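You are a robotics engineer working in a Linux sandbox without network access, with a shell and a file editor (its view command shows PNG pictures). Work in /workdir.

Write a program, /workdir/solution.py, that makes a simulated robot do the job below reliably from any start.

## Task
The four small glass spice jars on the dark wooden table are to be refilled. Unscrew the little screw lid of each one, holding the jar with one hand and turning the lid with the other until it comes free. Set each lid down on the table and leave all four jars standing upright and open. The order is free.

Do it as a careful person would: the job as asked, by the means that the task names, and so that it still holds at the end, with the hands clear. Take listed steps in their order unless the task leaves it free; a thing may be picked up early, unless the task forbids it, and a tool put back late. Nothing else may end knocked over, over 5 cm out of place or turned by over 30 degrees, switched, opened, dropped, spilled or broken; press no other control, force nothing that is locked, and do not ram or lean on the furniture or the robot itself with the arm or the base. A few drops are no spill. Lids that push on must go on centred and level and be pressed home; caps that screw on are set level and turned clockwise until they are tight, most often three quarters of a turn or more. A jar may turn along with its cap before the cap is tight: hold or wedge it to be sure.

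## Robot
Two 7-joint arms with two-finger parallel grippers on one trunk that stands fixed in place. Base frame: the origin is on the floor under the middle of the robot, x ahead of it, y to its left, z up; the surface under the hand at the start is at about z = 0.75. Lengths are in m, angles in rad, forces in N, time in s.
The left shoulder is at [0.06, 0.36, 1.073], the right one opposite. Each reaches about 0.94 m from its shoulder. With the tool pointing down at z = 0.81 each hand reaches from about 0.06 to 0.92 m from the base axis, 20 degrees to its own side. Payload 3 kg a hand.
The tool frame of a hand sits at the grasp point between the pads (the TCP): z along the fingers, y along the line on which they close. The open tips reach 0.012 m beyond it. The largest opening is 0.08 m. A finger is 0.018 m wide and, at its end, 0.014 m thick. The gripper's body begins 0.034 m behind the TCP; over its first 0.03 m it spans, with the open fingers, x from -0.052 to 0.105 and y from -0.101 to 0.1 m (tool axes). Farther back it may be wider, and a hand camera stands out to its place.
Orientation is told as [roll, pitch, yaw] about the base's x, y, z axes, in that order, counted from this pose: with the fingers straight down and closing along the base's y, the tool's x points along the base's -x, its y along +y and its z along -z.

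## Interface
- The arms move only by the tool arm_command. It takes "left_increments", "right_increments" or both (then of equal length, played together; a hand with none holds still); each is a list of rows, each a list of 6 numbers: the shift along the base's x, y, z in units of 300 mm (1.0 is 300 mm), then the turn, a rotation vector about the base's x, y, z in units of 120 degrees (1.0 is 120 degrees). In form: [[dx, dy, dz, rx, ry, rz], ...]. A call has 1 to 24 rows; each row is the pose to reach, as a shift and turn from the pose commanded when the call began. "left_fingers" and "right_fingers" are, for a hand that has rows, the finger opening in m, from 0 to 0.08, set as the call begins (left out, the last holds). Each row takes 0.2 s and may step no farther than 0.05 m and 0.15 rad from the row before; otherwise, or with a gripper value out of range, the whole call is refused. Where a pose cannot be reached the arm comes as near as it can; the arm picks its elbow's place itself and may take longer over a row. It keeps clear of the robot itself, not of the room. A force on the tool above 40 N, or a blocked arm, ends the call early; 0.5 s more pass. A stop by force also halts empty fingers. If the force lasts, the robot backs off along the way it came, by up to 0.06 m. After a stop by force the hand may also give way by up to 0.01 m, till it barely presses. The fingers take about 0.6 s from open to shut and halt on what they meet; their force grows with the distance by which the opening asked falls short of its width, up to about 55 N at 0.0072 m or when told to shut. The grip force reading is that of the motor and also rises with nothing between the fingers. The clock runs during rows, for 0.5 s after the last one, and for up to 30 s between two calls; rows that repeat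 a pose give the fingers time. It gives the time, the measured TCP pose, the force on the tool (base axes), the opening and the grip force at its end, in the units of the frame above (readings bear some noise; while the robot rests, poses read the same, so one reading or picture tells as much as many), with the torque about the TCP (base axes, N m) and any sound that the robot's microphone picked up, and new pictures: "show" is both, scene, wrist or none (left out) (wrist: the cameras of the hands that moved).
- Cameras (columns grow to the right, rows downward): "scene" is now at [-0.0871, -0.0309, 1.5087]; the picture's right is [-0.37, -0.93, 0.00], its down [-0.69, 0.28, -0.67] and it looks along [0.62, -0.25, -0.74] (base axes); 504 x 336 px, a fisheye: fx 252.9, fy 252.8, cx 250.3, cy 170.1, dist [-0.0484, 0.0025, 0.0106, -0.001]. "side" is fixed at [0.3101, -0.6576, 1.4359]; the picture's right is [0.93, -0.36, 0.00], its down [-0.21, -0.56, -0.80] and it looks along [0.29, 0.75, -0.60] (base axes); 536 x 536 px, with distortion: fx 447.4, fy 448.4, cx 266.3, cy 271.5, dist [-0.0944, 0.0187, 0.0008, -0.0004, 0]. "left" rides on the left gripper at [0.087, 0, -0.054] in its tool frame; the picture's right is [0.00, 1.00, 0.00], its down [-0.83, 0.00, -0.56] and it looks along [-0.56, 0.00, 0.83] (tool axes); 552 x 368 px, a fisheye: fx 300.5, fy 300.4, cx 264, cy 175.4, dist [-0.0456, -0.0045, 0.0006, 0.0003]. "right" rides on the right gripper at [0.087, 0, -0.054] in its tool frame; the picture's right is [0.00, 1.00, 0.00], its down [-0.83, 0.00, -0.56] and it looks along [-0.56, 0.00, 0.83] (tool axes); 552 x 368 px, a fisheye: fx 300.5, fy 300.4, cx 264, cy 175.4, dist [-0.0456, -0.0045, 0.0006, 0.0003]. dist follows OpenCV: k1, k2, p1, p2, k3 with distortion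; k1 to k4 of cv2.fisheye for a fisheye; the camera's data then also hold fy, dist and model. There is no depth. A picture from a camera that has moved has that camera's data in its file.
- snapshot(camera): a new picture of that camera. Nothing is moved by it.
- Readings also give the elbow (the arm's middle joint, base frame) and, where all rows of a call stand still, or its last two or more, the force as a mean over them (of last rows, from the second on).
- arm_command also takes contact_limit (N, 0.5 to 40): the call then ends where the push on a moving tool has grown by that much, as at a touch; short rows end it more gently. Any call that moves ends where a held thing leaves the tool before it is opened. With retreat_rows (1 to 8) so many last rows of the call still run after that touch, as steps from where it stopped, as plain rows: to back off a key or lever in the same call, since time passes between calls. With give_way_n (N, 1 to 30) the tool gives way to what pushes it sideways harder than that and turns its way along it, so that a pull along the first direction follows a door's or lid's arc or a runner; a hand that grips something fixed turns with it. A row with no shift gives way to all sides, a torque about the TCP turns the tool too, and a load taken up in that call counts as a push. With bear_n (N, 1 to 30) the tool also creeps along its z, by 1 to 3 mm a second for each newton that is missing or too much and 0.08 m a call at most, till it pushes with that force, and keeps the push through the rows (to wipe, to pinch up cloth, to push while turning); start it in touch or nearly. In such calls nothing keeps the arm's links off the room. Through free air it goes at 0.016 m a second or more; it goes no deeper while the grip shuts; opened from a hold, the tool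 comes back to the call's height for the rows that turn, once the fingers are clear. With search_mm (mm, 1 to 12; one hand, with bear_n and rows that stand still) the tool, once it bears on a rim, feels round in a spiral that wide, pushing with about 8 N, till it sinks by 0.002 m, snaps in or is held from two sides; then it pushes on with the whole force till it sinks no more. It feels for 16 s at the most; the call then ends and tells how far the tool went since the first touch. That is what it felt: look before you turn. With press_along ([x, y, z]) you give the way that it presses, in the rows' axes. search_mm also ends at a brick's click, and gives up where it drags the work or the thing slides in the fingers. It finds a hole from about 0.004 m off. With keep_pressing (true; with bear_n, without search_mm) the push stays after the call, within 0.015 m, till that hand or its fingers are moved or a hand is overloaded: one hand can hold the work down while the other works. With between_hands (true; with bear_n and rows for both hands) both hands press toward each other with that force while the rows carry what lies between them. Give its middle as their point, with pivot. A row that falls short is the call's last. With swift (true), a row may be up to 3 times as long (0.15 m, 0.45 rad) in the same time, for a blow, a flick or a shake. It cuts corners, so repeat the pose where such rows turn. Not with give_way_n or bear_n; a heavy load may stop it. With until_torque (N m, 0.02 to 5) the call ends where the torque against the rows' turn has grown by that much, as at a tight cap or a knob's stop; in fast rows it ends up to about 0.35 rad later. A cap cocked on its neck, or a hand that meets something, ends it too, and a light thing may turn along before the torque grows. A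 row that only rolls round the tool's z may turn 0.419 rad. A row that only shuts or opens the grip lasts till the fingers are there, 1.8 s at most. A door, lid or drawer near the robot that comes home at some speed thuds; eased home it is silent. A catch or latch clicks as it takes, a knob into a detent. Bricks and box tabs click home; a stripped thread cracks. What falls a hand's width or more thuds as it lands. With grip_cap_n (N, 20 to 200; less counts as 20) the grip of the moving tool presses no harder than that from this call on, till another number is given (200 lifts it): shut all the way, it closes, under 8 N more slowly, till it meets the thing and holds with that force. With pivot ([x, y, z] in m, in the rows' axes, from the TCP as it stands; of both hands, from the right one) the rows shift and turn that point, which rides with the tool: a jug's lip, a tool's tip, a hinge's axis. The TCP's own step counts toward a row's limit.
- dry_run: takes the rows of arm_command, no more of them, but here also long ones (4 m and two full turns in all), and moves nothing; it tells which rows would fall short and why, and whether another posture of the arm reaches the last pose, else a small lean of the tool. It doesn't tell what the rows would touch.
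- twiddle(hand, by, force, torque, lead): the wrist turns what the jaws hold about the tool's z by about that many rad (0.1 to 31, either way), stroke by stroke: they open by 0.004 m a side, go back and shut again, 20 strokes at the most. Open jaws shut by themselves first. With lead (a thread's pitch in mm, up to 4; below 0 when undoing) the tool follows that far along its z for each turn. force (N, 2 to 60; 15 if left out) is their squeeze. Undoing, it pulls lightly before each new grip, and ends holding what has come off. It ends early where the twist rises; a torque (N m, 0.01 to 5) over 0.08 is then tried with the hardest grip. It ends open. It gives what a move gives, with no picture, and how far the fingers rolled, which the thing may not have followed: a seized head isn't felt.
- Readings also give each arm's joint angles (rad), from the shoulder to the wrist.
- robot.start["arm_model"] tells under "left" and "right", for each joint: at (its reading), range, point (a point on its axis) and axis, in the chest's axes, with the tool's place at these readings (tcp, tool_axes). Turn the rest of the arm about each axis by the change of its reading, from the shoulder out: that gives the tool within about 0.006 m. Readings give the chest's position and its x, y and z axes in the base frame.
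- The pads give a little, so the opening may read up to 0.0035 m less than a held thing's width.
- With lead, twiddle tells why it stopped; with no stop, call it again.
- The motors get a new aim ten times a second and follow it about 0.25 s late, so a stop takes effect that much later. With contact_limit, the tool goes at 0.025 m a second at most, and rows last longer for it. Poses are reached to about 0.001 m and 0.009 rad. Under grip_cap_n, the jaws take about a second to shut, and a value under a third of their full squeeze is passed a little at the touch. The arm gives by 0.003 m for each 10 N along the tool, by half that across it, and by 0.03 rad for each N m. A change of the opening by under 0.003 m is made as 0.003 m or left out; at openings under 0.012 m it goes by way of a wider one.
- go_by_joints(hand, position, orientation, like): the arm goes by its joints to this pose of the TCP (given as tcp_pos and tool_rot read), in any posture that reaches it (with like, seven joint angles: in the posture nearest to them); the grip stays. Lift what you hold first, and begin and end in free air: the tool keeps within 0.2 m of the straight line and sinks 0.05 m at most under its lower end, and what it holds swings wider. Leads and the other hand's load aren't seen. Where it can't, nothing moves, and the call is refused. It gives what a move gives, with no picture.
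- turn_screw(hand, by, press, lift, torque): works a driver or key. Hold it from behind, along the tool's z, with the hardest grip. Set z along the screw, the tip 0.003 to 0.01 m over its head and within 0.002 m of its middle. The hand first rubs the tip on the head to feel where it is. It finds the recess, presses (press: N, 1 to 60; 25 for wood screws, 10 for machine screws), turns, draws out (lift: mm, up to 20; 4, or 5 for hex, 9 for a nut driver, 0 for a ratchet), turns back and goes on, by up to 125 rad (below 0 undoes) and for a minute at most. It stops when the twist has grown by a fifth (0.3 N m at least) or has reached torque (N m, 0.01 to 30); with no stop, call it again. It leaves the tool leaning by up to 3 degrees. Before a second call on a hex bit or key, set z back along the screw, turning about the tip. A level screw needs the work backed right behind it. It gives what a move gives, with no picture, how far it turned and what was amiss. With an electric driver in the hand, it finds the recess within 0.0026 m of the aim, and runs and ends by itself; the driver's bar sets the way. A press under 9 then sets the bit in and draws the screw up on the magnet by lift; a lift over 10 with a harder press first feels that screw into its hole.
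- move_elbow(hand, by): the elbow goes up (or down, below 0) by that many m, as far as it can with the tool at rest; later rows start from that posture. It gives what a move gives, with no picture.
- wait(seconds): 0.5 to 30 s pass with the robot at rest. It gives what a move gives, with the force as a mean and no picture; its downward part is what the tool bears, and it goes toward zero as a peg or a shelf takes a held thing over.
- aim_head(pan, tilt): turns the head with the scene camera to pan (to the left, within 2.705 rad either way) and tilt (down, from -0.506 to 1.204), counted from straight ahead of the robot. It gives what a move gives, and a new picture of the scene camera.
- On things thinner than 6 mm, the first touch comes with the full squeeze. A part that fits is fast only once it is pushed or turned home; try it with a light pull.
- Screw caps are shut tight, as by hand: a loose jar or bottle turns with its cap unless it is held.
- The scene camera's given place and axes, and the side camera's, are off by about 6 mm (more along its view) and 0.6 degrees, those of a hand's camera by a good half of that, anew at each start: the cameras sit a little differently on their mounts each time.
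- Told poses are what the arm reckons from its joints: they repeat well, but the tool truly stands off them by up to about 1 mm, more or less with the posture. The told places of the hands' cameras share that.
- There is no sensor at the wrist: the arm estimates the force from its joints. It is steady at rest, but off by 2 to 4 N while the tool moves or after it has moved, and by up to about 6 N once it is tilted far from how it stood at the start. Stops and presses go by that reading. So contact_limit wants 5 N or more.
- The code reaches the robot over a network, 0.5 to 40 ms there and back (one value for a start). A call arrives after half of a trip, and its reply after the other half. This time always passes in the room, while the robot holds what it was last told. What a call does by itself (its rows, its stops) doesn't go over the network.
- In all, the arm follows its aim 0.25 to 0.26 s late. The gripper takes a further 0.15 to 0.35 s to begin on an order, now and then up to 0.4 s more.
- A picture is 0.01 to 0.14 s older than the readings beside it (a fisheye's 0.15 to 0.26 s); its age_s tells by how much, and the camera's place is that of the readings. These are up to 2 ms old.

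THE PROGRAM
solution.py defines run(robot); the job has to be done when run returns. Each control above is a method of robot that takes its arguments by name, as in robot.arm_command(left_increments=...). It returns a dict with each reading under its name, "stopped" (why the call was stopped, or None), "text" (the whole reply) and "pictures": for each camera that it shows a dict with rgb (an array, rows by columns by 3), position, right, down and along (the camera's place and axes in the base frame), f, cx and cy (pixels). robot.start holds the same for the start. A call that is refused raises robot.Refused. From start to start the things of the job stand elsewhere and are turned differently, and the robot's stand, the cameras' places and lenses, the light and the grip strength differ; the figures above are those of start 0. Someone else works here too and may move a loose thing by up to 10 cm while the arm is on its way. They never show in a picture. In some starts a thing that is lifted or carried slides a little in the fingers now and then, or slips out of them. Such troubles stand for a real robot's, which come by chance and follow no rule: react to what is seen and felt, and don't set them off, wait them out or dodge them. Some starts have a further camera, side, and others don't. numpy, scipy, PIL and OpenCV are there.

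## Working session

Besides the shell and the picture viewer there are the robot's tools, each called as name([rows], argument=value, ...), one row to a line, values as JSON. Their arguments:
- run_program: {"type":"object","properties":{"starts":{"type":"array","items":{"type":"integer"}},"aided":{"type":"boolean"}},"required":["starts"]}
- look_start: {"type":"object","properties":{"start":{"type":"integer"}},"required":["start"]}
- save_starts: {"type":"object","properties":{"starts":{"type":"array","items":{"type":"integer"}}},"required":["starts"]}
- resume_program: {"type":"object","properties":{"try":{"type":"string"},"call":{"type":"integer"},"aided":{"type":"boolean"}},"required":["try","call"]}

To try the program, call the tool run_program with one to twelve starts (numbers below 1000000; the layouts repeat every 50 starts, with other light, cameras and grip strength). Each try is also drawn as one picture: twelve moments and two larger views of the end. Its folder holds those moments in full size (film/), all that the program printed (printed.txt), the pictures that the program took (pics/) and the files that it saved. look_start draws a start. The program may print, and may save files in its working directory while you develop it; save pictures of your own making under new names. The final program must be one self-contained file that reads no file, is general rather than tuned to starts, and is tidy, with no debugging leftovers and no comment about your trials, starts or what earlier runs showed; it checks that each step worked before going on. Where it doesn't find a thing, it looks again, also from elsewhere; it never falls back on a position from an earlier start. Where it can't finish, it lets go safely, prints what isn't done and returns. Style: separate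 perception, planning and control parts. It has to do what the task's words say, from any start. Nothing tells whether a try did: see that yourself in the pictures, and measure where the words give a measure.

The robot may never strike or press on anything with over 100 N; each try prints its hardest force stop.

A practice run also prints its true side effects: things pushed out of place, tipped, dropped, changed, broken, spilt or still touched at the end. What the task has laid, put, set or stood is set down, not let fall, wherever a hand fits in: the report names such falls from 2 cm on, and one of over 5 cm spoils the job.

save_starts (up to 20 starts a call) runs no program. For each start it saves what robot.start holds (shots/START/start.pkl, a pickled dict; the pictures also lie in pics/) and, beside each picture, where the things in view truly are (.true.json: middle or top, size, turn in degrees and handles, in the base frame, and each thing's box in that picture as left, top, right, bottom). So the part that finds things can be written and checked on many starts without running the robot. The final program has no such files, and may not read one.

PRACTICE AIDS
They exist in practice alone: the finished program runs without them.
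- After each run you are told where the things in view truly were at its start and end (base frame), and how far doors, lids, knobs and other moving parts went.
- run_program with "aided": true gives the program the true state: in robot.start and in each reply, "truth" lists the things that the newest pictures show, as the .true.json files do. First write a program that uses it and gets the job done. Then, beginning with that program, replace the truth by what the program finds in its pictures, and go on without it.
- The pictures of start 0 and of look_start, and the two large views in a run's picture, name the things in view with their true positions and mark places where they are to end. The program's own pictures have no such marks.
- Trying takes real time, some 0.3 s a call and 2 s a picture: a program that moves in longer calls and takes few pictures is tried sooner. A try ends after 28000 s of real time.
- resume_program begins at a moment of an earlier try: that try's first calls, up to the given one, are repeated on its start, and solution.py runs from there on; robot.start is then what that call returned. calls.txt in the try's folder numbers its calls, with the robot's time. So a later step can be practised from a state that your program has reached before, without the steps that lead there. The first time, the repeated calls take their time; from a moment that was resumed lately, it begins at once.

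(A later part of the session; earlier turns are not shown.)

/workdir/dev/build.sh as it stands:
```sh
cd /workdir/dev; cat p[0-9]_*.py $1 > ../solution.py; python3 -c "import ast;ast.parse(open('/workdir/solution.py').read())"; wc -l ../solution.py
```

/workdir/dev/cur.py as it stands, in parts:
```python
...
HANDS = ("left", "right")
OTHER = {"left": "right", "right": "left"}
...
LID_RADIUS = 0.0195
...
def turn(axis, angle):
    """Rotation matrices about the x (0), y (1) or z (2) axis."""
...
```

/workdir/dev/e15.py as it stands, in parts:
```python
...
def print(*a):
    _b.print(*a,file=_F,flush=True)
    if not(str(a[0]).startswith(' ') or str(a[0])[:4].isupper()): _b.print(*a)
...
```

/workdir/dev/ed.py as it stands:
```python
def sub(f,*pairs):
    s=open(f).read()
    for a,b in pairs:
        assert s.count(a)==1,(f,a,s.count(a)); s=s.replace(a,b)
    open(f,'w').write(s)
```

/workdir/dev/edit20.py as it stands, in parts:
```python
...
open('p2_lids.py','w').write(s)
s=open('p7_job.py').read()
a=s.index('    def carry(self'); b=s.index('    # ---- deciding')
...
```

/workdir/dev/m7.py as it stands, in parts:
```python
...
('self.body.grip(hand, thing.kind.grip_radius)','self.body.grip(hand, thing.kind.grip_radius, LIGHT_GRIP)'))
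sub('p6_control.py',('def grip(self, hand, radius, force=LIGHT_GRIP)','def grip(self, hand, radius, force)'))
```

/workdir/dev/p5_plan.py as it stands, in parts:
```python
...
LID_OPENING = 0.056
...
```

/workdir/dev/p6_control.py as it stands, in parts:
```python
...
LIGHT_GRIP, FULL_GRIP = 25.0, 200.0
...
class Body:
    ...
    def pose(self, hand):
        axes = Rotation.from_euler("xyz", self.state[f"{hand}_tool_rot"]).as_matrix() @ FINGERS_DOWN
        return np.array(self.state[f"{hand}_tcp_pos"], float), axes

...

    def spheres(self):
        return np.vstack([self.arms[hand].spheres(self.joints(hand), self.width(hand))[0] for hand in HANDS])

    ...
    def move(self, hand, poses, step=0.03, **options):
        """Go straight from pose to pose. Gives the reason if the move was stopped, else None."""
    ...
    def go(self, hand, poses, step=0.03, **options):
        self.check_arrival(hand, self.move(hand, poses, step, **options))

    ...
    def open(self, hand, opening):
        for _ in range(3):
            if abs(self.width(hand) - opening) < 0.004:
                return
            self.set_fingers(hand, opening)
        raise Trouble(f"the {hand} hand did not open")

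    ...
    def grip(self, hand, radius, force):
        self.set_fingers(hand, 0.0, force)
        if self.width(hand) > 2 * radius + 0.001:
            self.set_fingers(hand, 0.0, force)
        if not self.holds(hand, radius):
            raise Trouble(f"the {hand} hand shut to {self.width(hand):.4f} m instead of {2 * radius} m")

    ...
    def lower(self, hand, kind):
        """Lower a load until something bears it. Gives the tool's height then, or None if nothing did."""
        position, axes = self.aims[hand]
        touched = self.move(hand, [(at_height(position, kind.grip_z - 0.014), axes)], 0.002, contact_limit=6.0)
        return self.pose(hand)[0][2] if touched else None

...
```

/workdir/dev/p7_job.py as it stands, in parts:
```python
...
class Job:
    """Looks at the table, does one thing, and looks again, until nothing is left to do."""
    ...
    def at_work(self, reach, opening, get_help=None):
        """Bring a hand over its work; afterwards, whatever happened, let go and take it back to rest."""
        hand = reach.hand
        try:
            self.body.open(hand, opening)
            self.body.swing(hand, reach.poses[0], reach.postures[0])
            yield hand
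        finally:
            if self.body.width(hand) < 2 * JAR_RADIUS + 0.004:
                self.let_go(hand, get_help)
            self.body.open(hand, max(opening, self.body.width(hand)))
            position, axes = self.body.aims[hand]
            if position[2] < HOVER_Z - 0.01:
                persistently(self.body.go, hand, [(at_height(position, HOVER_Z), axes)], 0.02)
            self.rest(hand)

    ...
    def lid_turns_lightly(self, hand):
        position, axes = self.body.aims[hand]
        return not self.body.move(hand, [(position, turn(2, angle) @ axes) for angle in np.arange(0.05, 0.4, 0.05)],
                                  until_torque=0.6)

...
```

```bash
cd /workdir; f=$(grep -l "DOWN lay_lid_down lid 8.5" runs/071_*/trace.txt); echo $f; grep -B6 -A18 "DOWN lay_lid_down lid 8.5" $f | cut -c1-330; grep -l "does not show the open jar" runs/0[2-7]*/printed.txt
```

```text
runs/071_start745/trace.txt
    t=392.6 lid_lifts arm l p=[0.5995, -0.1229, 0.8589] F=[0.6, 0.0, 0.0] Tz=-0.08 w=0.0391 oF=[2.4, 4.9, -0.9] ow=0.0412  
LID_LIFTS True
    t=394.1 lay_lid_down arm l p=[0.5995, -0.1228, 0.8861] F=[1.1, -1.3, 0.2] Tz=-0.15 w=0.0391 oF=[2.5, 4.9, -0.9] ow=0.0412  
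    t=396.6 lay_lid_down arm l p=[0.6395, 0.0599, 0.8856] F=[0.0, -0.3, 1.7] Tz=-0.11 w=0.0378 oF=[2.4, 4.6, -0.7] ow=0.0412  
    t=401.3 lay_lid_down arm l p=[0.6404, 0.0601, 0.7804] F=[0.5, -0.9, 1.6] Tz=-0.06 w=0.0378 oF=[1.9, 4.7, -0.5] ow=0.0412  
    t=403.0 lay_lid_down arm l p=[0.6405, 0.0603, 0.7755] F=[0.2, 0.2, 1.7] Tz=-0.12 w=0.0378 oF=[2.6, 5.0, -0.9] ow=0.0412 stopped in row 6 (left hand): the force on the tool changed by as much as was asked; the commanded pose now lies on the row's line, as far along as the tool got 
DOWN lay_lid_down lid 8.5
    t=404.5 open_jar arm l p=[0.6395, 0.0603, 0.7753] F=[0.5, 0.2, 0.8] Tz=-0.11 w=0.0437 oF=[2.3, 4.9, -0.8] ow=0.0412  
    t=405.6 open_jar arm l p=[0.6395, 0.0603, 0.7753] F=[0.7, 0.2, 1.2] Tz=-0.14 w=0.0499 oF=[2.2, 4.9, -0.9] ow=0.0412  
MATCH open_jar [0, 0] 0.998
    t=406.8 open_jar arm l p=[0.6395, 0.0603, 0.7753] F=[0.6, 0.3, 0.8] Tz=-0.14 w=0.0558 oF=[2.3, 5.0, -0.9] ow=0.0412  
    t=409.7 open_jar arm l p=[0.6397, 0.0604, 0.9992] F=[0.8, -0.9, 0.2] Tz=-0.14 w=0.0558 oF=[3.3, 4.9, -0.9] ow=0.0412  
    t=412.2 rest go_ l p=[0.3994, 0.3301, 1.2302] F=[-0.5, -0.3, 0.8] Tz=-0.13 w=0.0558 oF=[3.4, 4.2, -1.1] ow=0.0412  
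    t=413.3 open_jar arm r p=[0.5979, -0.1231, 0.8133] F=[3.5, 4.2, -1.2] Tz=0.07 w=0.0474 oF=[-0.7, 0.0, -0.3] ow=0.0558  
    t=414.5 open_jar arm r p=[0.5978, -0.1231, 0.8133] F=[3.4, 4.3, -1.2] Tz=0.06 w=0.0533 oF=[-0.8, -0.2, -0.3] ow=0.0558  
MATCH open_jar [0, 0] 0.995
    t=415.4 open_jar arm r p=[0.5978, -0.1231, 0.8133] F=[3.5, 4.4, -1.2] Tz=0.05 w=0.0704 oF=[-0.6, -0.2, -0.2] ow=0.0558  
    t=417.9 open_jar arm r p=[0.5983, -0.1238, 0.9997] F=[1.6, 3.3, -0.7] Tz=-0.12 w=0.0704 oF=[0.4, -1.1, 0.3] ow=0.0558  
    t=422.2 rest go_ r p=[0.4005, -0.3301, 1.2305] F=[1.1, 0.4, -2.1] Tz=0.08 w=0.0704 oF=[0.5, 0.3, -1.3] ow=0.0558  
    truth [('s', [0.413, 0.157, 0.8], 0), ('s', [0.669, -0.195, 0.8], 0), ('s', [0.6, -0.121, 0.8], 0), ('s', [0.599, 0.0, 0.8], 0)]
SURVEY t=423 P[[0.53, 0.45, 0.11]] O[0.671, -0.196]3:1.23 O[0.602, -0.12]3:1.08 O[0.413, 0.156]3:0.95 S[0.599, -0.001]3:1.60 L[0.538, -0.082]3:1.75 L[0.62, 0.179]3:1.12 L[0.64, 0.06]2:0.78
OPEN_JAR [0.599, -0.001] holder left -70.0
    t=425.8 open_jar arm l p=[0.4001, 0.3297, 1.2301] F=[0.5, 0.3, -1.3] Tz=0.05 w=0.0698 oF=[1.1, 0.3, -1.9] ow=0.0704  
    t=429.5 open_jar go_ l p=[0.5876, 0.0324, 1.0004] F=[-1.6, -0.2, 2.6] Tz=0.22 w=0.0698 oF=[1.0, 0.4, -1.4] ow=0.0704  
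    t=430.6 hold_jar arm l p=[0.587, 0.032, 0.9276] F=[-1.9, -0.2, 2.5] Tz=0.32 w=0.0698 oF=[0.7, -0.3, -0.5] ow=0.0704  
runs/024_start322/printed.txt
runs/026_start517/printed.txt
```

```bash
cd /workdir/dev; python3 - <<'EOF'
from ed import sub
sub('p7_job.py',('''        position, axes = self.body.aims[hand]
        return not self.body.move(hand, [(position, turn(2, angle) @ axes) for angle in np.arange(0.05, 0.4, 0.05)],
                                  until_torque=0.6)
''','''        """Turn the lid a little. Tells whether that leaves no twist between the hands."""
        position, axes = self.body.aims[hand]

        def twist():
            return (self.body.torque(OTHER[hand]) - self.body.torque(hand))[2] / 2

        before = twist()
        self.body.go(hand, [(position, turn(2, 0.45) @ axes)])
        return twist() - before < 0.5
'''))
sub('p6_control.py',('''    def spheres(self):
''','''    def torque(self, hand):
        return np.array(self.state[f"{hand}_ft_torque"], float)

    def spheres(self):
'''),('kind.grip_z - 0.014), axes)], 0.002, contact_limit','kind.grip_z - 0.014), axes)], 0.0014, contact_limit'))
EOF
cat > e16.py <<'EOF'

def run(robot):
    j=Job(robot); b=j.body; h=max(HANDS,key=lambda h:b.pose(h)[0][2]); o=OTHER[h]
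    p=b.aims[h]
    for k in range(3):
        t0=b.torque(h)[2],b.torque(o)[2]; r=j.lid_turns_lightly(h); t1=b.torque(h)[2],b.torque(o)[2]
        print(h,r,t0,t1,round(((t1[1]-t1[0])-(t0[1]-t0[0]))/2,2))
        b.open(h,LID_OPENING); b.go(h,[p]); b.grip(h,LID_RADIUS,FULL_GRIP)
EOF
sh build.sh e16.py; awk '$2>68 && $2<71' ../runs/071_start748/calls.txt
```

```text
1692 ../solution.py
52 68.5 s arm_command
53 69.6 s arm_command
54 70.3 s arm_command
```

resume_program(try="065_start745", call=286)

```text
start 745: the program ran to its end; ended at 447 s after 12 calls; force stops 0; side effects: spice jar was pushed out of place; spice jar was pushed out of place; spice jar is still touched; spice jar/cap is still touched; picture: runs/073_start745/film.png
truly, at the start (base frame, m): spice jar middle [0.41, 0.162, 0.8], turned -117.0 degrees; spice jar middle [0.672, -0.194, 0.8], turned 68.0 degrees; spice jar middle [0.691, -0.121, 0.8], turned 84.0 degrees; spice jar middle [0.8, 0.016, 0.8], turned -130.0 degrees; lid middle [0.672, -0.194, 0.844], turned 68.0 degrees; lid middle [0.691, -0.121, 0.844], turned 84.0 degrees; lid middle [0.41, 0.162, 0.844], turned -117.0 degrees; pumpkin middle [0.54, 0.445, 0.837], turned -89.0 degrees; lid middle [0.8, 0.016, 0.844], turned -130.0 degrees; walnut middle [0.896, -0.133, 0.771], turned -179.0 degrees; quince middle [0.888, 0.207, 0.795], turned -172.0 degrees; walnut middle [0.952, -0.148, 0.771], turned -170.0 degrees; walnut middle [0.932, -0.103, 0.771], turned 29.0 degrees; quince middle [0.885, 0.303, 0.797], turned -156.0 degrees
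truly, at the end (base frame, m): spice jar middle [0.41, 0.161, 0.8], turned -118.0 degrees; spice jar middle [0.671, -0.194, 0.8], turned 68.0 degrees; spice jar middle [0.598, -0.121, 0.8], turned 100.0 degrees; spice jar middle [0.6, 0.001, 0.8], turned -130.0 degrees; lid middle [0.595, -0.12, 0.85], turned 59.0 degrees; lid middle [0.537, -0.079, 0.759], turned 69.0 degrees; lid middle [0.6, 0.001, 0.844], turned -130.0 degrees; walnut middle [0.896, -0.133, 0.771], turned -179.0 degrees; walnut middle [0.895, -0.05, 0.772], turned -97.0 degrees; lid middle [0.62, 0.182, 0.759], turned -157.0 degrees; walnut middle [0.909, -0.179, 0.771], turned 30.0 degrees; walnut middle [0.932, -0.103, 0.771], turned 29.0 degrees; walnut middle [0.915, -0.008, 0.771], turned -77.0 degrees; walnut middle [0.937, -0.053, 0.771], turned -170.0 degrees; walnut middle [0.952, -0.148, 0.771], turned -170.0 degrees; walnut crate middle [0.958, -0.069, 0.785], turned -89.0 degrees
right False (np.float64(0.11), np.float64(-0.08)) (np.float64(-0.96), np.float64(1.17)) 1.16
right True (np.float64(0.1), np.float64(0.03)) (np.float64(-0.44), np.float64(0.34)) 0.43
right False (np.float64(0.11), np.float64(0.27)) (np.float64(-0.75), np.float64(1.18)) 0.88
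```

resume_program(try="071_start748", call=54)

```text
start 748: the program ran to its end; ended at 86 s after 12 calls; force stops 0; side effects: spice jar is still touched; spice jar/cap is still touched; picture: runs/074_start748/film.png
truly, at the start (base frame, m): spice jar middle [0.466, -0.012, 0.8], turned 25.0 degrees; spice jar middle [0.414, -0.199, 0.8], turned -78.0 degrees; spice jar middle [0.643, -0.189, 0.8], turned -131.0 degrees; spice jar middle [0.66, 0.115, 0.8], turned -172.0 degrees; lid middle [0.66, 0.115, 0.844], turned -172.0 degrees; lid middle [0.466, -0.012, 0.844], turned 25.0 degrees; lid middle [0.414, -0.199, 0.844], turned -78.0 degrees; lid middle [0.643, -0.189, 0.844], turned -131.0 degrees; quince middle [0.839, 0.148, 0.795], turned -175.0 degrees; quince middle [0.841, 0.245, 0.797], turned -159.0 degrees; pumpkin middle [0.504, 0.404, 0.837], turned -92.0 degrees; walnut middle [0.855, -0.068, 0.771], turned -80.0 degrees; quince middle [0.932, 0.144, 0.797], turned -23.0 degrees; walnut middle [0.833, -0.109, 0.772], turned -100.0 degrees; quince middle [0.845, 0.339, 0.797], turned -57.0 degrees; walnut middle [0.901, -0.025, 0.772], turned 66.0 degrees
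truly, at the end (base frame, m): spice jar middle [0.466, -0.012, 0.8], turned 25.0 degrees; spice jar middle [0.414, -0.199, 0.8], turned -78.0 degrees; spice jar middle [0.643, -0.189, 0.8], turned -131.0 degrees; spice jar middle [0.661, 0.115, 0.8], turned -172.0 degrees; lid middle [0.661, 0.115, 0.846], turned -95.0 degrees; quince middle [0.839, 0.148, 0.795], turned -175.0 degrees; quince middle [0.841, 0.245, 0.797], turned -159.0 degrees; lid middle [0.466, -0.012, 0.844], turned 25.0 degrees; walnut middle [0.855, -0.068, 0.771], turned -80.0 degrees; quince middle [0.932, 0.144, 0.797], turned -23.0 degrees; walnut middle [0.901, -0.025, 0.772], turned 66.0 degrees; walnut middle [0.833, -0.109, 0.772], turned -100.0 degrees; quince crate middle [0.89, 0.29, 0.8], turned -92.0 degrees; quince middle [0.845, 0.339, 0.797], turned -57.0 degrees; quince middle [0.934, 0.241, 0.799], turned 44.0 degrees; lid middle [0.643, -0.189, 0.844], turned -131.0 degrees
left True (np.float64(-0.09), np.float64(0.1)) (np.float64(-0.22), np.float64(0.12)) 0.07
left True (np.float64(0.02), np.float64(-0.02)) (np.float64(-0.19), np.float64(-0.03)) 0.1
left True (np.float64(-0.16), np.float64(-0.01)) (np.float64(-0.03), np.float64(-0.03)) -0.08
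```

```bash
cd /workdir/dev; sed -i 's/return twist() - before < 0.5$/return twist() - before < 0.35/' p7_job.py; sh build.sh; cp ../solution.py v5_clean.py; mkdir -p bak6; cp p[0-9]_*.py dbg.py bak6/; awk 'length>120' ../solution.py; python3 - <<'EOF'
import ast,re
s=open('/workdir/solution.py').read(); t=ast.parse(s)
names=[n.name for n in ast.walk(t) if isinstance(n,(ast.FunctionDef,ast.ClassDef))]+[x.id for n in ast.walk(t) if isinstance(n,ast.Assign) for x in ast.walk(n.targets[0]) if isinstance(x,ast.Name) and x.id.isupper()]
print('unused:',[n for n in set(names) if len(re.findall(r'\b'+n+r'\b',s))<2])
EOF
```

```text
1684 ../solution.py
unused: ['__str__', 'run']
```

run_program(starts=[817,822,845,811,808,814,834,830,838,843,825,839])

```text
start 817: the program ran to its end; ended at 769 s after 674 calls; force stops 0; side effects: none; picture: runs/075_start817/film.png
truly, at the start (base frame, m): spice jar middle [0.505, 0.385, 0.8], turned 86.0 degrees; spice jar middle [0.598, 0.035, 0.8], turned -2.0 degrees; spice jar middle [0.505, 0.18, 0.8], turned 137.0 degrees; spice jar middle [0.588, 0.238, 0.8], turned 166.0 degrees; lid middle [0.505, 0.385, 0.844], turned 86.0 degrees; pumpkin middle [0.421, 0.525, 0.837], turned -85.0 degrees; lid middle [0.598, 0.035, 0.844], turned -2.0 degrees; lid middle [0.505, 0.18, 0.844], turned 137.0 degrees; lid middle [0.588, 0.238, 0.844], turned 166.0 degrees
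truly, at the end (base frame, m): spice jar middle [0.514, 0.365, 0.8], turned 86.0 degrees; spice jar middle [0.6, 0.037, 0.8], turned -3.0 degrees; spice jar middle [0.505, 0.18, 0.8], turned 138.0 degrees; spice jar middle [0.591, 0.224, 0.8], turned 165.0 degrees
Looking again, because the left camera does not show the open jar at x = 0.36, y = 0.20.
All four jars stand open, and their lids lie on the table.

start 822: the program ran to its end; ended at 641 s after 516 calls; force stops 0; side effects: none; picture: runs/075_start822/film.png
truly, at the start (base frame, m): spice jar middle [0.429, 0.051, 0.8], turned -121.0 degrees; spice jar middle [0.507, 0.004, 0.8], turned -79.0 degrees; spice jar middle [0.668, 0.338, 0.8], turned 110.0 degrees; spice jar middle [0.743, 0.027, 0.8], turned -44.0 degrees; lid middle [0.507, 0.004, 0.844], turned -79.0 degrees; lid middle [0.429, 0.051, 0.844], turned -121.0 degrees; pumpkin middle [0.497, 0.414, 0.837], turned -91.0 degrees; lid middle [0.743, 0.027, 0.844], turned -44.0 degrees; lid middle [0.668, 0.338, 0.844], turned 110.0 degrees; walnut middle [0.835, -0.094, 0.772], turned -99.0 degrees; walnut middle [0.832, -0.176, 0.771], turned 179.0 degrees; walnut middle [0.857, -0.053, 0.771], turned -79.0 degrees; walnut middle [0.844, -0.223, 0.771], turned 28.0 degrees; walnut middle [0.87, -0.147, 0.771], turned 27.0 degrees; walnut middle [0.877, -0.097, 0.771], turned -172.0 degrees; walnut crate middle [0.897, -0.114, 0.785], turned -91.0 degrees
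truly, at the end (base frame, m): spice jar middle [0.428, 0.051, 0.8], turned -116.0 degrees; spice jar middle [0.507, 0.004, 0.8], turned -78.0 degrees; spice jar middle [0.661, 0.333, 0.8], turned 113.0 degrees; spice jar middle [0.738, 0.027, 0.8], turned -45.0 degrees; pumpkin middle [0.497, 0.414, 0.837], turned -91.0 degrees
All four jars stand open, and their lids lie on the table.

start 845: the program ran to its end; ended at 629 s after 536 calls; force stops 0; side effects: none; picture: runs/075_start845/film.png
truly, at the start (base frame, m): spice jar middle [0.41, 0.162, 0.8], turned -117.0 degrees; spice jar middle [0.672, -0.194, 0.8], turned 68.0 degrees; spice jar middle [0.69, -0.121, 0.8], turned 84.0 degrees; spice jar middle [0.8, 0.016, 0.8], turned -130.0 degrees; lid middle [0.672, -0.194, 0.844], turned 68.0 degrees; lid middle [0.69, -0.121, 0.844], turned 84.0 degrees; lid middle [0.41, 0.162, 0.844], turned -117.0 degrees; lid middle [0.8, 0.016, 0.844], turned -130.0 degrees; pumpkin middle [0.54, 0.445, 0.837], turned -89.0 degrees; quince middle [0.888, 0.207, 0.795], turned -172.0 degrees; quince middle [0.885, 0.303, 0.797], turned -156.0 degrees
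truly, at the end (base frame, m): spice jar middle [0.41, 0.162, 0.8], turned -118.0 degrees; spice jar middle [0.672, -0.196, 0.8], turned 75.0 degrees; spice jar middle [0.693, -0.12, 0.8], turned 85.0 degrees; spice jar middle [0.777, 0.025, 0.8], turned -131.0 degrees
All four jars stand open, and their lids lie on the table.

start 811: the program ran to its end; ended at 557 s after 470 calls; force stops 0; side effects: none; picture: runs/075_start811/film.png
truly, at the start (base frame, m): spice jar middle [0.366, 0.01, 0.8], turned 46.0 degrees; spice jar middle [0.59, -0.235, 0.8], turned 171.0 degrees; spice jar middle [0.567, -0.006, 0.8], turned -48.0 degrees; spice jar middle [0.753, -0.332, 0.8], turned 173.0 degrees; lid middle [0.567, -0.006, 0.844], turned -48.0 degrees; lid middle [0.366, 0.01, 0.844], turned 46.0 degrees; lid middle [0.59, -0.235, 0.844], turned 171.0 degrees; pumpkin middle [0.512, 0.426, 0.837], turned -92.0 degrees; lid middle [0.753, -0.332, 0.844], turned 173.0 degrees; quince middle [0.849, 0.173, 0.795], turned -175.0 degrees; quince middle [0.85, 0.269, 0.797], turned -158.0 degrees; quince middle [0.854, 0.363, 0.797], turned -56.0 degrees; walnut middle [0.866, -0.044, 0.771], turned -80.0 degrees; walnut middle [0.844, -0.085, 0.772], turned -99.0 degrees; quince middle [0.941, 0.169, 0.797], turned -23.0 degrees
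truly, at the end (base frame, m): spice jar middle [0.366, 0.01, 0.8], turned 55.0 degrees; spice jar middle [0.59, -0.235, 0.8], turned 171.0 degrees; spice jar middle [0.567, -0.006, 0.8], turned -46.0 degrees; spice jar middle [0.753, -0.332, 0.8], turned 172.0 degrees; pumpkin middle [0.512, 0.426, 0.837], turned -92.0 degrees
All four jars stand open, and their lids lie on the table.

start 808: the program ran to its end; ended at 717 s after 623 calls; force stops 0; side effects: none; picture: runs/075_start808/film.png
truly, at the start (base frame, m): spice jar middle [0.544, 0.004, 0.8], turned -23.0 degrees; spice jar middle [0.637, -0.02, 0.8], turned -163.0 degrees; spice jar middle [0.758, 0.091, 0.8], turned 141.0 degrees; spice jar middle [0.644, -0.154, 0.8], turned 129.0 degrees; lid middle [0.644, -0.154, 0.844], turned 129.0 degrees; lid middle [0.758, 0.091, 0.844], turned 141.0 degrees; lid middle [0.544, 0.004, 0.844], turned -23.0 degrees; lid middle [0.637, -0.02, 0.844], turned -163.0 degrees; quince middle [0.842, 0.336, 0.795], turned -169.0 degrees; quince middle [0.834, 0.432, 0.797], turned -153.0 degrees; pumpkin middle [0.482, 0.555, 0.837], turned -86.0 degrees; walnut middle [0.881, 0.123, 0.771], turned -74.0 degrees; walnut middle [0.864, 0.08, 0.772], turned -93.0 degrees; walnut middle [0.922, 0.17, 0.772], turned 72.0 degrees; quince middle [0.935, 0.342, 0.797], turned -17.0 degrees; walnut middle [0.906, 0.08, 0.771], turned -167.0 degrees
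truly, at the end (base frame, m): spice jar middle [0.541, 0.006, 0.8], turned -13.0 degrees; spice jar middle [0.64, -0.02, 0.8], turned -165.0 degrees; spice jar middle [0.755, 0.092, 0.8], turned 141.0 degrees; spice jar middle [0.643, -0.154, 0.8], turned 128.0 degrees
Looking again, because the lid slid out of the left hand.
All four jars stand open, and their lids lie on the table.

start 814: the program ran to its end; ended at 670 s after 577 calls; force stops 0; side effects: none; picture: runs/075_start814/film.png
truly, at the start (base frame, m): spice jar middle [0.614, 0.186, 0.8], turned 15.0 degrees; spice jar middle [0.593, -0.113, 0.8], turned 141.0 degrees; spice jar middle [0.62, 0.106, 0.8], turned 144.0 degrees; spice jar middle [0.57, -0.226, 0.8], turned 120.0 degrees; lid middle [0.57, -0.226, 0.844], turned 120.0 degrees; lid middle [0.614, 0.186, 0.844], turned 15.0 degrees; lid middle [0.593, -0.113, 0.844], turned 141.0 degrees; lid middle [0.62, 0.106, 0.844], turned 144.0 degrees; pumpkin middle [0.511, 0.35, 0.837], turned -91.0 degrees; quince middle [0.852, 0.197, 0.797], turned -157.0 degrees; quince middle [0.852, 0.101, 0.795], turned -174.0 degrees; quince middle [0.854, 0.291, 0.797], turned -55.0 degrees; quince crate middle [0.899, 0.244, 0.8], turned -91.0 degrees; quince middle [0.855, 0.389, 0.797], turned 116.0 degrees; quince middle [0.945, 0.195, 0.799], turned 45.0 degrees; quince middle [0.946, 0.291, 0.799], turned 45.0 degrees
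truly, at the end (base frame, m): spice jar middle [0.615, 0.188, 0.8], turned 16.0 degrees; spice jar middle [0.593, -0.112, 0.8], turned 144.0 degrees; spice jar middle [0.624, 0.106, 0.8], turned 140.0 degrees; spice jar middle [0.57, -0.227, 0.8], turned 121.0 degrees; pumpkin middle [0.511, 0.35, 0.837], turned -91.0 degrees
All four jars stand open, and their lids lie on the table.

start 834: the program ran to its end; ended at 839 s after 835 calls; force stops 0; side effects: none; picture: runs/075_start834/film.png
truly, at the start (base frame, m): spice jar middle [0.553, 0.056, 0.8], turned 176.0 degrees; spice jar middle [0.62, 0.165, 0.8], turned -108.0 degrees; spice jar middle [0.687, 0.481, 0.8], turned 62.0 degrees; spice jar middle [0.693, 0.324, 0.8], turned 143.0 degrees; lid middle [0.553, 0.056, 0.844], turned 176.0 degrees; lid middle [0.62, 0.165, 0.844], turned -108.0 degrees; pumpkin middle [0.503, 0.484, 0.837], turned -85.0 degrees; lid middle [0.693, 0.324, 0.844], turned 143.0 degrees; lid middle [0.687, 0.481, 0.844], turned 62.0 degrees; walnut middle [0.889, 0.012, 0.772], turned -93.0 degrees; walnut middle [0.895, -0.07, 0.771], turned -176.0 degrees; walnut middle [0.906, 0.055, 0.771], turned -74.0 degrees; walnut middle [0.931, 0.013, 0.771], turned -166.0 degrees; walnut middle [0.929, -0.038, 0.771], turned 33.0 degrees; walnut middle [0.91, -0.116, 0.771], turned 34.0 degrees; walnut crate middle [0.952, -0.002, 0.785], turned -85.0 degrees
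truly, at the end (base frame, m): spice jar middle [0.552, 0.055, 0.8], turned -176.0 degrees; spice jar middle [0.622, 0.158, 0.8], turned -108.0 degrees; spice jar middle [0.685, 0.481, 0.8], turned 62.0 degrees; spice jar middle [0.698, 0.324, 0.8], turned 144.0 degrees
All four jars stand open, and their lids lie on the table.

start 830: the program ran to its end; ended at 711 s after 583 calls; force stops 0; side effects: none; picture: runs/075_start830/film.png
truly, at the start (base frame, m): spice jar middle [0.505, -0.039, 0.8], turned -62.0 degrees; spice jar middle [0.535, 0.246, 0.8], turned -56.0 degrees; spice jar middle [0.67, 0.29, 0.8], turned 175.0 degrees; spice jar middle [0.732, -0.077, 0.8], turned -173.0 degrees; lid middle [0.535, 0.246, 0.844], turned -56.0 degrees; lid middle [0.732, -0.077, 0.844], turned -173.0 degrees; lid middle [0.67, 0.29, 0.844], turned 175.0 degrees; lid middle [0.505, -0.039, 0.844], turned -62.0 degrees; pumpkin middle [0.48, 0.492, 0.837], turned -91.0 degrees; walnut middle [0.814, -0.098, 0.771], turned 179.0 degrees; walnut middle [0.826, -0.145, 0.771], turned 28.0 degrees; walnut middle [0.817, -0.016, 0.772], turned -99.0 degrees; walnut middle [0.852, -0.069, 0.771], turned 27.0 degrees; walnut middle [0.87, -0.115, 0.771], turned -172.0 degrees; walnut middle [0.859, -0.02, 0.771], turned -172.0 degrees; quince middle [0.82, 0.338, 0.797], turned -158.0 degrees
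truly, at the end (base frame, m): spice jar middle [0.505, -0.04, 0.8], turned -55.0 degrees; spice jar middle [0.532, 0.246, 0.8], turned -56.0 degrees; spice jar middle [0.672, 0.29, 0.8], turned 180.0 degrees; spice jar middle [0.728, -0.077, 0.8], turned -172.0 degrees
All four jars stand open, and their lids lie on the table.

start 838: the program ran to its end; ended at 600 s after 399 calls; force stops 2, the hardest at 43 N; side effects: spice jar tipped; spice jar was pushed out of place; picture: runs/075_start838/film.png
truly, at the start (base frame, m): spice jar middle [0.565, 0.098, 0.8], turned -87.0 degrees; spice jar middle [0.357, 0.208, 0.8], turned -1.0 degrees; spice jar middle [0.632, 0.122, 0.8], turned 54.0 degrees; spice jar middle [0.501, -0.044, 0.8], turned -121.0 degrees; lid middle [0.501, -0.044, 0.844], turned -121.0 degrees; pumpkin middle [0.455, 0.46, 0.837], turned -89.0 degrees; lid middle [0.565, 0.098, 0.844], turned -87.0 degrees; lid middle [0.632, 0.122, 0.844], turned 54.0 degrees; quince middle [0.8, 0.416, 0.797], turned -53.0 degrees; quince middle [0.801, 0.322, 0.797], turned -155.0 degrees; lid middle [0.357, 0.208, 0.844], turned -1.0 degrees; quince middle [0.797, 0.513, 0.797], turned 119.0 degrees; quince middle [0.805, 0.226, 0.795], turned -171.0 degrees; quince crate middle [0.847, 0.37, 0.8], turned -89.0 degrees; quince middle [0.892, 0.419, 0.799], turned 48.0 degrees; quince middle [0.894, 0.324, 0.799], turned 48.0 degrees
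truly, at the end (base frame, m): spice jar middle [0.564, 0.098, 0.8], turned -87.0 degrees; spice jar middle [0.355, 0.208, 0.8], turned -1.0 degrees; spice jar middle [0.621, 0.168, 0.772], turned 17.0 degrees; spice jar middle [0.5, -0.045, 0.8], turned -122.0 degrees; pumpkin middle [0.455, 0.46, 0.837], turned -89.0 degrees
Looking again, because the left hand did not arrive: stopped in row 1 (left hand): the force on the tool passed its limit at 40 N (the readings are from after the stop); the commanded pose is now the measured one.
Looking again, because there is no place for the lid.
Not done: the shut jar at x = 0.64, y = 0.04 is no longer seen.

start 843: the program ran to its end; ended at 578 s after 485 calls; force stops 0; side effects: none; picture: runs/075_start843/film.png
truly, at the start (base frame, m): spice jar middle [0.589, -0.214, 0.8], turned -149.0 degrees; spice jar middle [0.498, -0.16, 0.8], turned 10.0 degrees; spice jar middle [0.586, 0.087, 0.8], turned 86.0 degrees; spice jar middle [0.836, -0.289, 0.8], turned -173.0 degrees; lid middle [0.586, 0.087, 0.844], turned 86.0 degrees; lid middle [0.498, -0.16, 0.844], turned 10.0 degrees; lid middle [0.589, -0.214, 0.844], turned -149.0 degrees; pumpkin middle [0.543, 0.43, 0.837], turned -92.0 degrees; quince middle [0.877, 0.173, 0.795], turned -175.0 degrees; quince middle [0.88, 0.269, 0.797], turned -159.0 degrees; walnut middle [0.87, -0.084, 0.772], turned -100.0 degrees; walnut middle [0.893, -0.043, 0.771], turned -81.0 degrees
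truly, at the end (base frame, m): spice jar middle [0.589, -0.214, 0.8], turned -149.0 degrees; spice jar middle [0.498, -0.16, 0.8], turned 9.0 degrees; spice jar middle [0.586, 0.09, 0.8], turned 88.0 degrees; spice jar middle [0.833, -0.296, 0.8], turned -179.0 degrees; pumpkin middle [0.543, 0.43, 0.837], turned -92.0 degrees
All four jars stand open, and their lids lie on the table.

start 825: the program ran to its end; ended at 505 s after 363 calls; force stops 0; side effects: none; picture: runs/075_start825/film.png
truly, at the start (base frame, m): spice jar middle [0.575, -0.045, 0.8], turned 179.0 degrees; spice jar middle [0.414, -0.242, 0.8], turned 150.0 degrees; spice jar middle [0.569, 0.291, 0.8], turned -137.0 degrees; spice jar middle [0.529, 0.066, 0.8], turned 77.0 degrees; lid middle [0.414, -0.242, 0.844], turned 150.0 degrees; lid middle [0.569, 0.291, 0.844], turned -137.0 degrees; lid middle [0.575, -0.045, 0.844], turned 179.0 degrees; lid middle [0.529, 0.066, 0.844], turned 77.0 degrees; quince middle [0.836, 0.227, 0.795], turned -172.0 degrees; pumpkin middle [0.486, 0.462, 0.837], turned -89.0 degrees; quince middle [0.833, 0.323, 0.797], turned -155.0 degrees; walnut middle [0.861, -0.159, 0.771], turned 31.0 degrees; walnut middle [0.847, -0.113, 0.771], turned -179.0 degrees; quince middle [0.831, 0.417, 0.797], turned -53.0 degrees; quince middle [0.929, 0.228, 0.797], turned -20.0 degrees; walnut middle [0.846, -0.03, 0.772], turned -96.0 degrees
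truly, at the end (base frame, m): spice jar middle [0.574, -0.048, 0.8], turned -176.0 degrees; spice jar middle [0.415, -0.242, 0.8], turned 150.0 degrees; spice jar middle [0.568, 0.286, 0.8], turned -138.0 degrees; spice jar middle [0.529, 0.065, 0.8], turned 77.0 degrees; pumpkin middle [0.486, 0.462, 0.837], turned -89.0 degrees
All four jars stand open, and their lids lie on the table.

start 839: the program ran to its end; ended at 598 s after 469 calls; force stops 0; side effects: none; picture: runs/075_start839/film.png
truly, at the start (base frame, m): spice jar middle [0.578, 0.064, 0.8], turned 159.0 degrees; spice jar middle [0.624, -0.049, 0.8], turned -68.0 degrees; spice jar middle [0.698, 0.111, 0.8], turned -18.0 degrees; spice jar middle [0.718, -0.131, 0.8], turned -36.0 degrees; lid middle [0.718, -0.131, 0.844], turned -36.0 degrees; lid middle [0.624, -0.049, 0.844], turned -68.0 degrees; lid middle [0.578, 0.064, 0.844], turned 159.0 degrees; lid middle [0.698, 0.111, 0.844], turned -18.0 degrees; walnut middle [0.839, -0.145, 0.771], turned 175.0 degrees; walnut middle [0.847, -0.192, 0.771], turned 25.0 degrees; walnut middle [0.846, -0.063, 0.772], turned -102.0 degrees; pumpkin middle [0.541, 0.465, 0.837], turned -95.0 degrees; walnut middle [0.878, -0.118, 0.771], turned 24.0 degrees; walnut middle [0.893, -0.165, 0.771], turned -175.0 degrees; walnut middle [0.888, -0.069, 0.771], turned -175.0 degrees; walnut crate middle [0.907, -0.087, 0.785], turned -95.0 degrees
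truly, at the end (base frame, m): spice jar middle [0.578, 0.063, 0.8], turned 157.0 degrees; spice jar middle [0.624, -0.049, 0.8], turned -67.0 degrees; spice jar middle [0.713, 0.103, 0.8], turned -21.0 degrees; spice jar middle [0.721, -0.13, 0.8], turned -36.0 degrees
All four jars stand open, and their lids lie on the table.
```

View /workdir/runs/075_start838/film.png

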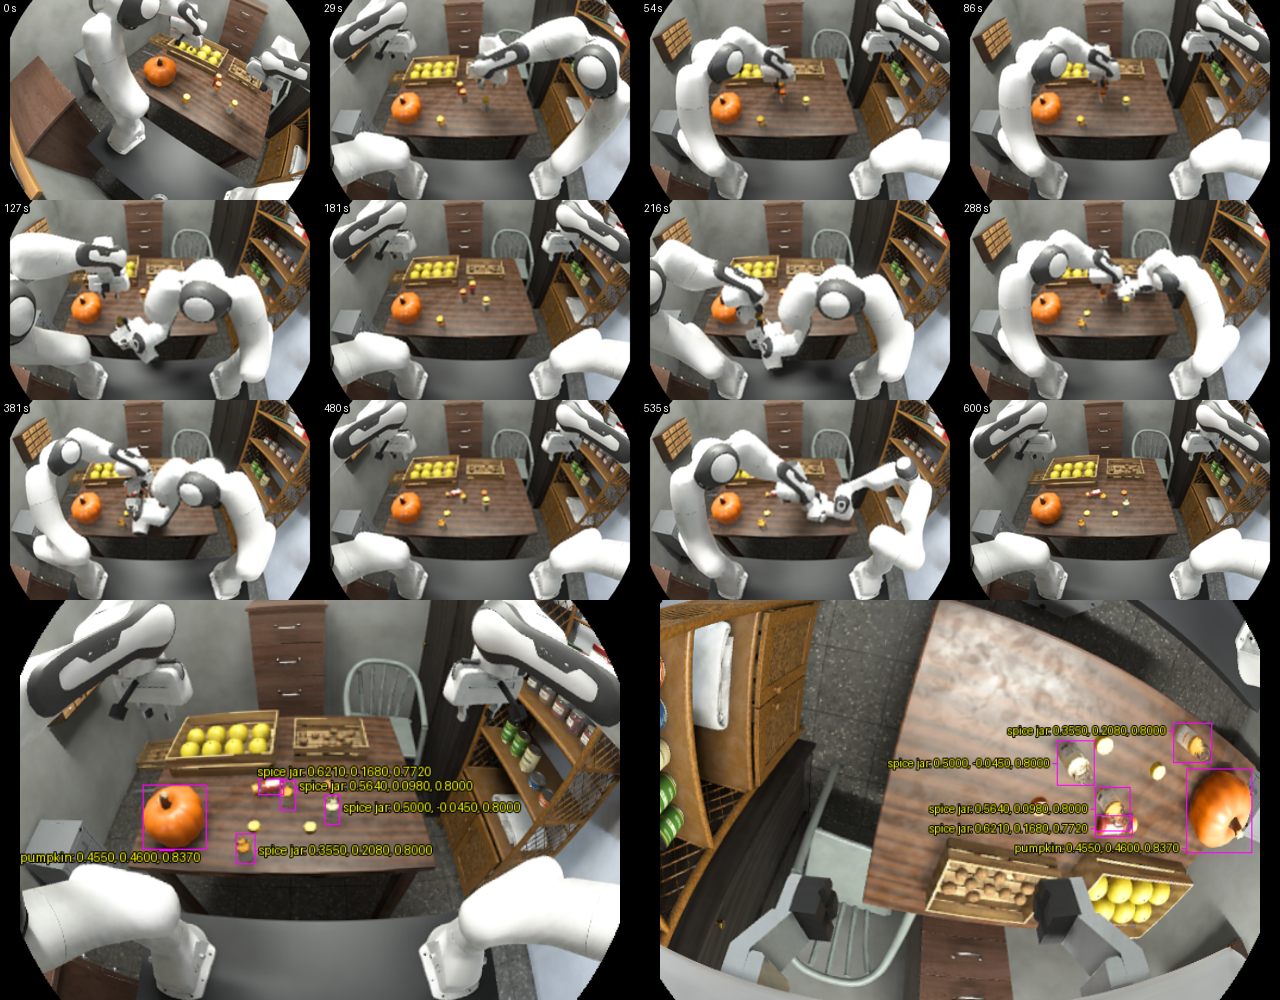

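```bash
cd /workdir/runs/075_start838; ls pics | grep png | tr '\n' ' '; echo; awk '{printf "%s:%s:%s ", $1,$2,substr($4,1,3)}' calls.txt; cat ../../dev/pm.py
```

```text
000_left.png 000_right.png 000_scene.png 000_side.png 003_scene.png 005_left.png 006_right.png 007_scene.png 011_left.png 014_left.png 018_left.png 021_left.png 022_right.png 023_scene.png 027_right.png 030_right.png 034_right.png 037_left.png 038_right.png 039_scene.png 045_left.png 049_left.png 051_left.png 055_left.png 057_left.png 063_left.png 064_right.png 065_scene.png 070_left.png 074_left.png 076_left.png 078_left.png 080_left.png 083_left.png 085_left.png 087_left.png 089_left.png 091_left.png 093_left.png 097_left.png 099_left.png 105_left.png 106_right.png 107_scene.png 113_right.png 117_right.png 121_right.png 148_left.png 151_left.png 156_right.png 159_right.png 161_right.png 167_left.png 168_right.png 169_scene.png 173_right.png 177_right.png 196_left.png 199_left.png 204_right.png 206_right.png 212_left.png 213_right.png 214_scene.png 218_right.png 222_right.png 226_right.png 252_left.png 254_left.png 264_left.png 265_right.png 266_scene.png 269_left.png 272_left.png 277_right.png 280_right.png 285_right.png 289_right.png 293_right.png 332_left.png 334_left.png 340_right.png 342_right.png 347_left.png 348_right.png 349_scene.png 352_left.png 355_left.png 359_right.png 362_right.png 368_right.png 371_right.png 375_right.png 410_left.png 412_left.png 418_right.png 420_right.png 425_left.png 426_right.png 427_scene.png 430_left.png 433_left.png 437_right.png 440_right.png 
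1:2.1:arm 2:4.3:arm 3:5.7:aim 4:6.7:wai 5:6.8:sna 6:6.8:sna 7:6.8:sna 8:11.3:arm 9:12.4:wai 10:12.4:sna 11:15.0:arm 12:16.0:wai 13:16.0:sna 14:18.7:arm 15:19.7:wai 16:19.7:sna 17:22.2:go_ 18:23.2:wai 19:23.3:sna 20:23.3:sna 21:23.3:sna 22:27.6:arm 23:28.6:wai 24:28.6:sna 25:31.2:arm 26:32.2:wai 27:32.3:sna 28:34.8:arm 29:35.9:wai 30:35.9:sna 31:38.4:go_ 32:39.6:wai 33:39.6:sna 34:39.6:sna 35:39.6:sna 36:44.7:arm 37:47.0:go_ 38:48.1:arm 39:49.1:wai 40:49.1:sna 41:54.1:arm 42:55.8:arm 43:55.8:sna 44:56.6:arm 45:56.6:sna 46:57.9:arm 47:59.2:arm 48:59.2:sna 49:60.2:arm 50:60.2:sna 51:61.1:arm 52:63.3:arm 53:65.5:go_ 54:66.5:wai 55:66.6:sna 56:66.6:sna 57:66.6:sna 58:73.1:go_ 59:74.2:arm 60:75.2:wai 61:75.2:sna 62:80.2:arm 63:82.1:arm 64:82.2:sna 65:83.0:arm 66:83.0:sna 67:84.1:arm 68:84.2:sna 69:85.1:arm 70:85.1:sna 71:86.1:arm 72:86.1:sna 73:87.0:arm 74:87.0:sna 75:88.0:arm 76:88.0:sna 77:88.9:arm 78:89.0:sna 79:89.9:arm 80:89.9:sna 81:90.8:arm 82:90.9:sna 83:93.4:arm 84:94.8:arm 85:94.8:sna 86:95.9:arm 87:96.0:sna 88:96.9:arm 89:99.0:arm 90:101.5:go_ 91:102.5:wai 92:102.5:sna 93:102.6:sna 94:102.6:sna 95:105.9:arm 96:109.8:go_ 97:111.0:arm 98:112.0:wai 99:112.0:sna 100:117.2:arm 101:118.2:wai 102:118.2:sna 103:120.1:arm 104:121.7:arm 105:122.7:wai 106:122.7:sna 107:127.2:go_ 108:129.0:arm 109:131.6:arm 110:133.2:arm 111:134.3:arm 112:135.1:arm 113:137.8:arm 114:138.9:arm 115:139.6:arm 116:140.7:arm 117:143.4:arm 118:145.1:arm 119:147.8:arm 120:148.9:arm 121:149.6:arm 122:150.8:arm 123:153.5:arm 124:155.5:arm 125:158.2:arm 126:159.3:arm 127:160.3:arm 128:161.4:arm 129:161.5:sna 130:162.4:arm 131:162.4:sna 132:163.6:arm 133:165.7:arm 134:168.7:go_ 135:170.1:arm 136:170.1:sna 137:171.2:arm 138:171.2:sna 139:172.2:arm 140:172.2:sna 141:173.3:arm 142:175.9:arm 143:179.9:go_ 144:180.9:wai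 145:180.9:sna 146:180.9:sna 147:181.0:sna 148:186.6:go_ 149:187.7:arm 150:188.7:wai 151:188.8:sna 152:193.9:arm 153:194.9:wai 154:194.9:sna 155:196.8:arm 156:198.4:arm 157:202.9:go_ 158:204.6:arm 159:207.2:arm 160:208.3:arm 161:209.5:arm 162:210.2:arm 163:212.9:arm 164:214.0:arm 165:215.0:arm 166:216.3:arm 167:218.1:arm 168:222.8:arm 169:226.2:arm 170:227.6:arm 171:227.6:sna 172:228.6:arm 173:228.6:sna 174:229.7:arm 175:232.7:arm 176:235.7:go_ 177:236.8:arm 178:236.9:sna 179:238.0:arm 180:238.0:sna 181:239.2:arm 182:241.7:arm 183:245.2:go_ 184:246.2:wai 185:246.2:sna 186:246.2:sna 187:246.3:sna 188:251.5:go_ 189:252.6:arm 190:253.6:wai 191:253.7:sna 192:258.8:arm 193:259.8:wai 194:259.9:sna 195:261.7:arm 196:263.3:arm 197:264.4:wai 198:264.4:sna 199:267.6:go_ 200:269.3:arm 201:271.9:arm 202:273.6:arm 203:274.7:arm 204:275.4:arm 205:278.1:arm 206:279.2:arm 207:280.0:arm 208:281.1:arm 209:283.8:arm 210:285.6:arm 211:288.4:arm 212:289.6:arm 213:290.6:arm 214:292.0:arm 215:293.4:arm 216:294.2:arm 217:296.3:arm 218:300.8:arm 219:304.8:arm 220:305.9:arm 221:305.9:sna 222:307.0:arm 223:307.1:sna 224:308.2:arm 225:310.5:arm 226:312.6:go_ 227:314.0:arm 228:316.5:arm 229:317.2:arm 230:320.6:go_ 231:321.6:wai 232:321.6:sna 233:321.7:sna 234:321.7:sna 235:325.1:arm 236:326.1:wai 237:326.1:sna 238:330.2:arm 239:331.2:wai 240:331.2:sna 241:333.5:go_ 242:337.6:arm 243:338.6:wai 244:338.7:sna 245:342.6:arm 246:343.6:wai 247:343.6:sna 248:346.0:go_ 249:352.6:go_ 250:353.7:arm 251:354.7:wai 252:354.8:sna 253:359.9:arm 254:360.9:wai 255:361.0:sna 256:362.8:arm 257:364.6:arm 258:365.7:wai 259:365.7:sna 260:370.4:go_ 261:372.1:arm 262:374.7:arm 263:376.3:arm 264:377.4:arm 265:378.2:arm 266:380.9:arm 267:382.0:arm 268:382.7:arm 269:383.9:arm 270:386.6:arm 271:388.2:arm 272:391.1:arm 273:392.2:arm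 274:393.0:arm 275:393.9:arm 276:396.6:arm 277:398.2:arm 278:400.9:arm 279:402.1:arm 280:402.8:arm 281:403.9:arm 282:406.6:arm 283:408.2:arm 284:411.0:arm 285:412.1:arm 286:413.0:arm 287:414.5:arm 288:416.2:arm 289:420.4:arm 290:423.2:arm 291:426.5:arm 292:431.2:arm 293:434.6:arm 294:435.7:arm 295:435.7:sna 296:436.9:arm 297:436.9:sna 298:437.8:arm 299:440.7:arm 300:445.2:go_ 301:446.4:arm 302:446.4:sna 303:447.5:arm 304:447.5:sna 305:448.5:arm 306:451.0:arm 307:454.4:go_ 308:455.4:wai 309:455.4:sna 310:455.5:sna 311:455.5:sna 312:459.0:arm 313:460.1:wai 314:460.1:sna 315:464.2:arm 316:465.2:wai 317:465.3:sna 318:467.7:go_ 319:471.8:arm 320:472.8:wai 321:472.8:sna 322:476.9:arm 323:477.9:wai 324:477.9:sna 325:480.3:go_ 326:486.4:go_ 327:487.7:arm 328:488.7:wai 329:488.7:sna 330:493.9:arm 331:494.9:wai 332:494.9:sna 333:496.8:arm 334:498.5:arm 335:499.5:wai 336:499.5:sna 337:502.8:go_ 338:504.5:arm 339:507.1:arm 340:508.7:arm 341:509.8:arm 342:510.6:arm 343:513.3:arm 344:514.4:arm 345:515.1:arm 346:516.2:arm 347:519.0:arm 348:520.6:arm 349:523.3:arm 350:524.4:arm 351:525.1:arm 352:526.3:arm 353:529.0:arm 354:530.8:arm 355:533.5:arm 356:534.6:arm 357:535.4:arm 358:536.3:arm 359:539.0:arm 360:540.8:arm 361:543.6:arm 362:544.7:arm 363:545.6:arm 364:547.0:arm 365:548.8:arm 366:553.5:arm 367:556.9:arm 368:558.0:arm 369:558.0:sna 370:559.1:arm 371:559.1:sna 372:560.1:arm 373:563.0:arm 374:565.5:go_ 375:566.7:arm 376:566.7:sna 377:567.8:arm 378:567.8:sna 379:568.8:arm 380:571.3:arm 381:574.9:go_ 382:575.9:wai 383:575.9:sna 384:576.0:sna 385:576.0:sna 386:579.3:arm 387:580.3:wai 388:580.3:sna 389:584.3:arm 390:585.3:wai 391:585.3:sna 392:587.6:go_ 393:591.6:arm 394:592.6:wai 395:592.6:sna 396:596.6:arm 397:597.6:wai 398:597.6:sna 399:600.0:go_ import sys
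from PIL import Image, ImageDraw
d=sys.argv[1]; nc=int(sys.argv[2]); fs=sys.argv[3:]
w,h=552,368
W=Image.new('RGB',(nc*w,h*((len(fs)+nc-1)//nc)))
for i,f in enumerate(fs):
    im=Image.open(f'/workdir/runs/{d}/pics/{f}.png').convert('RGB').resize((w,h)); ImageDraw.Draw(im).text((4,4),f,fill='yellow')
    W.paste(im,((i%nc)*w,(i//nc)*h))
W.save('/workdir/dev/t.png')
```

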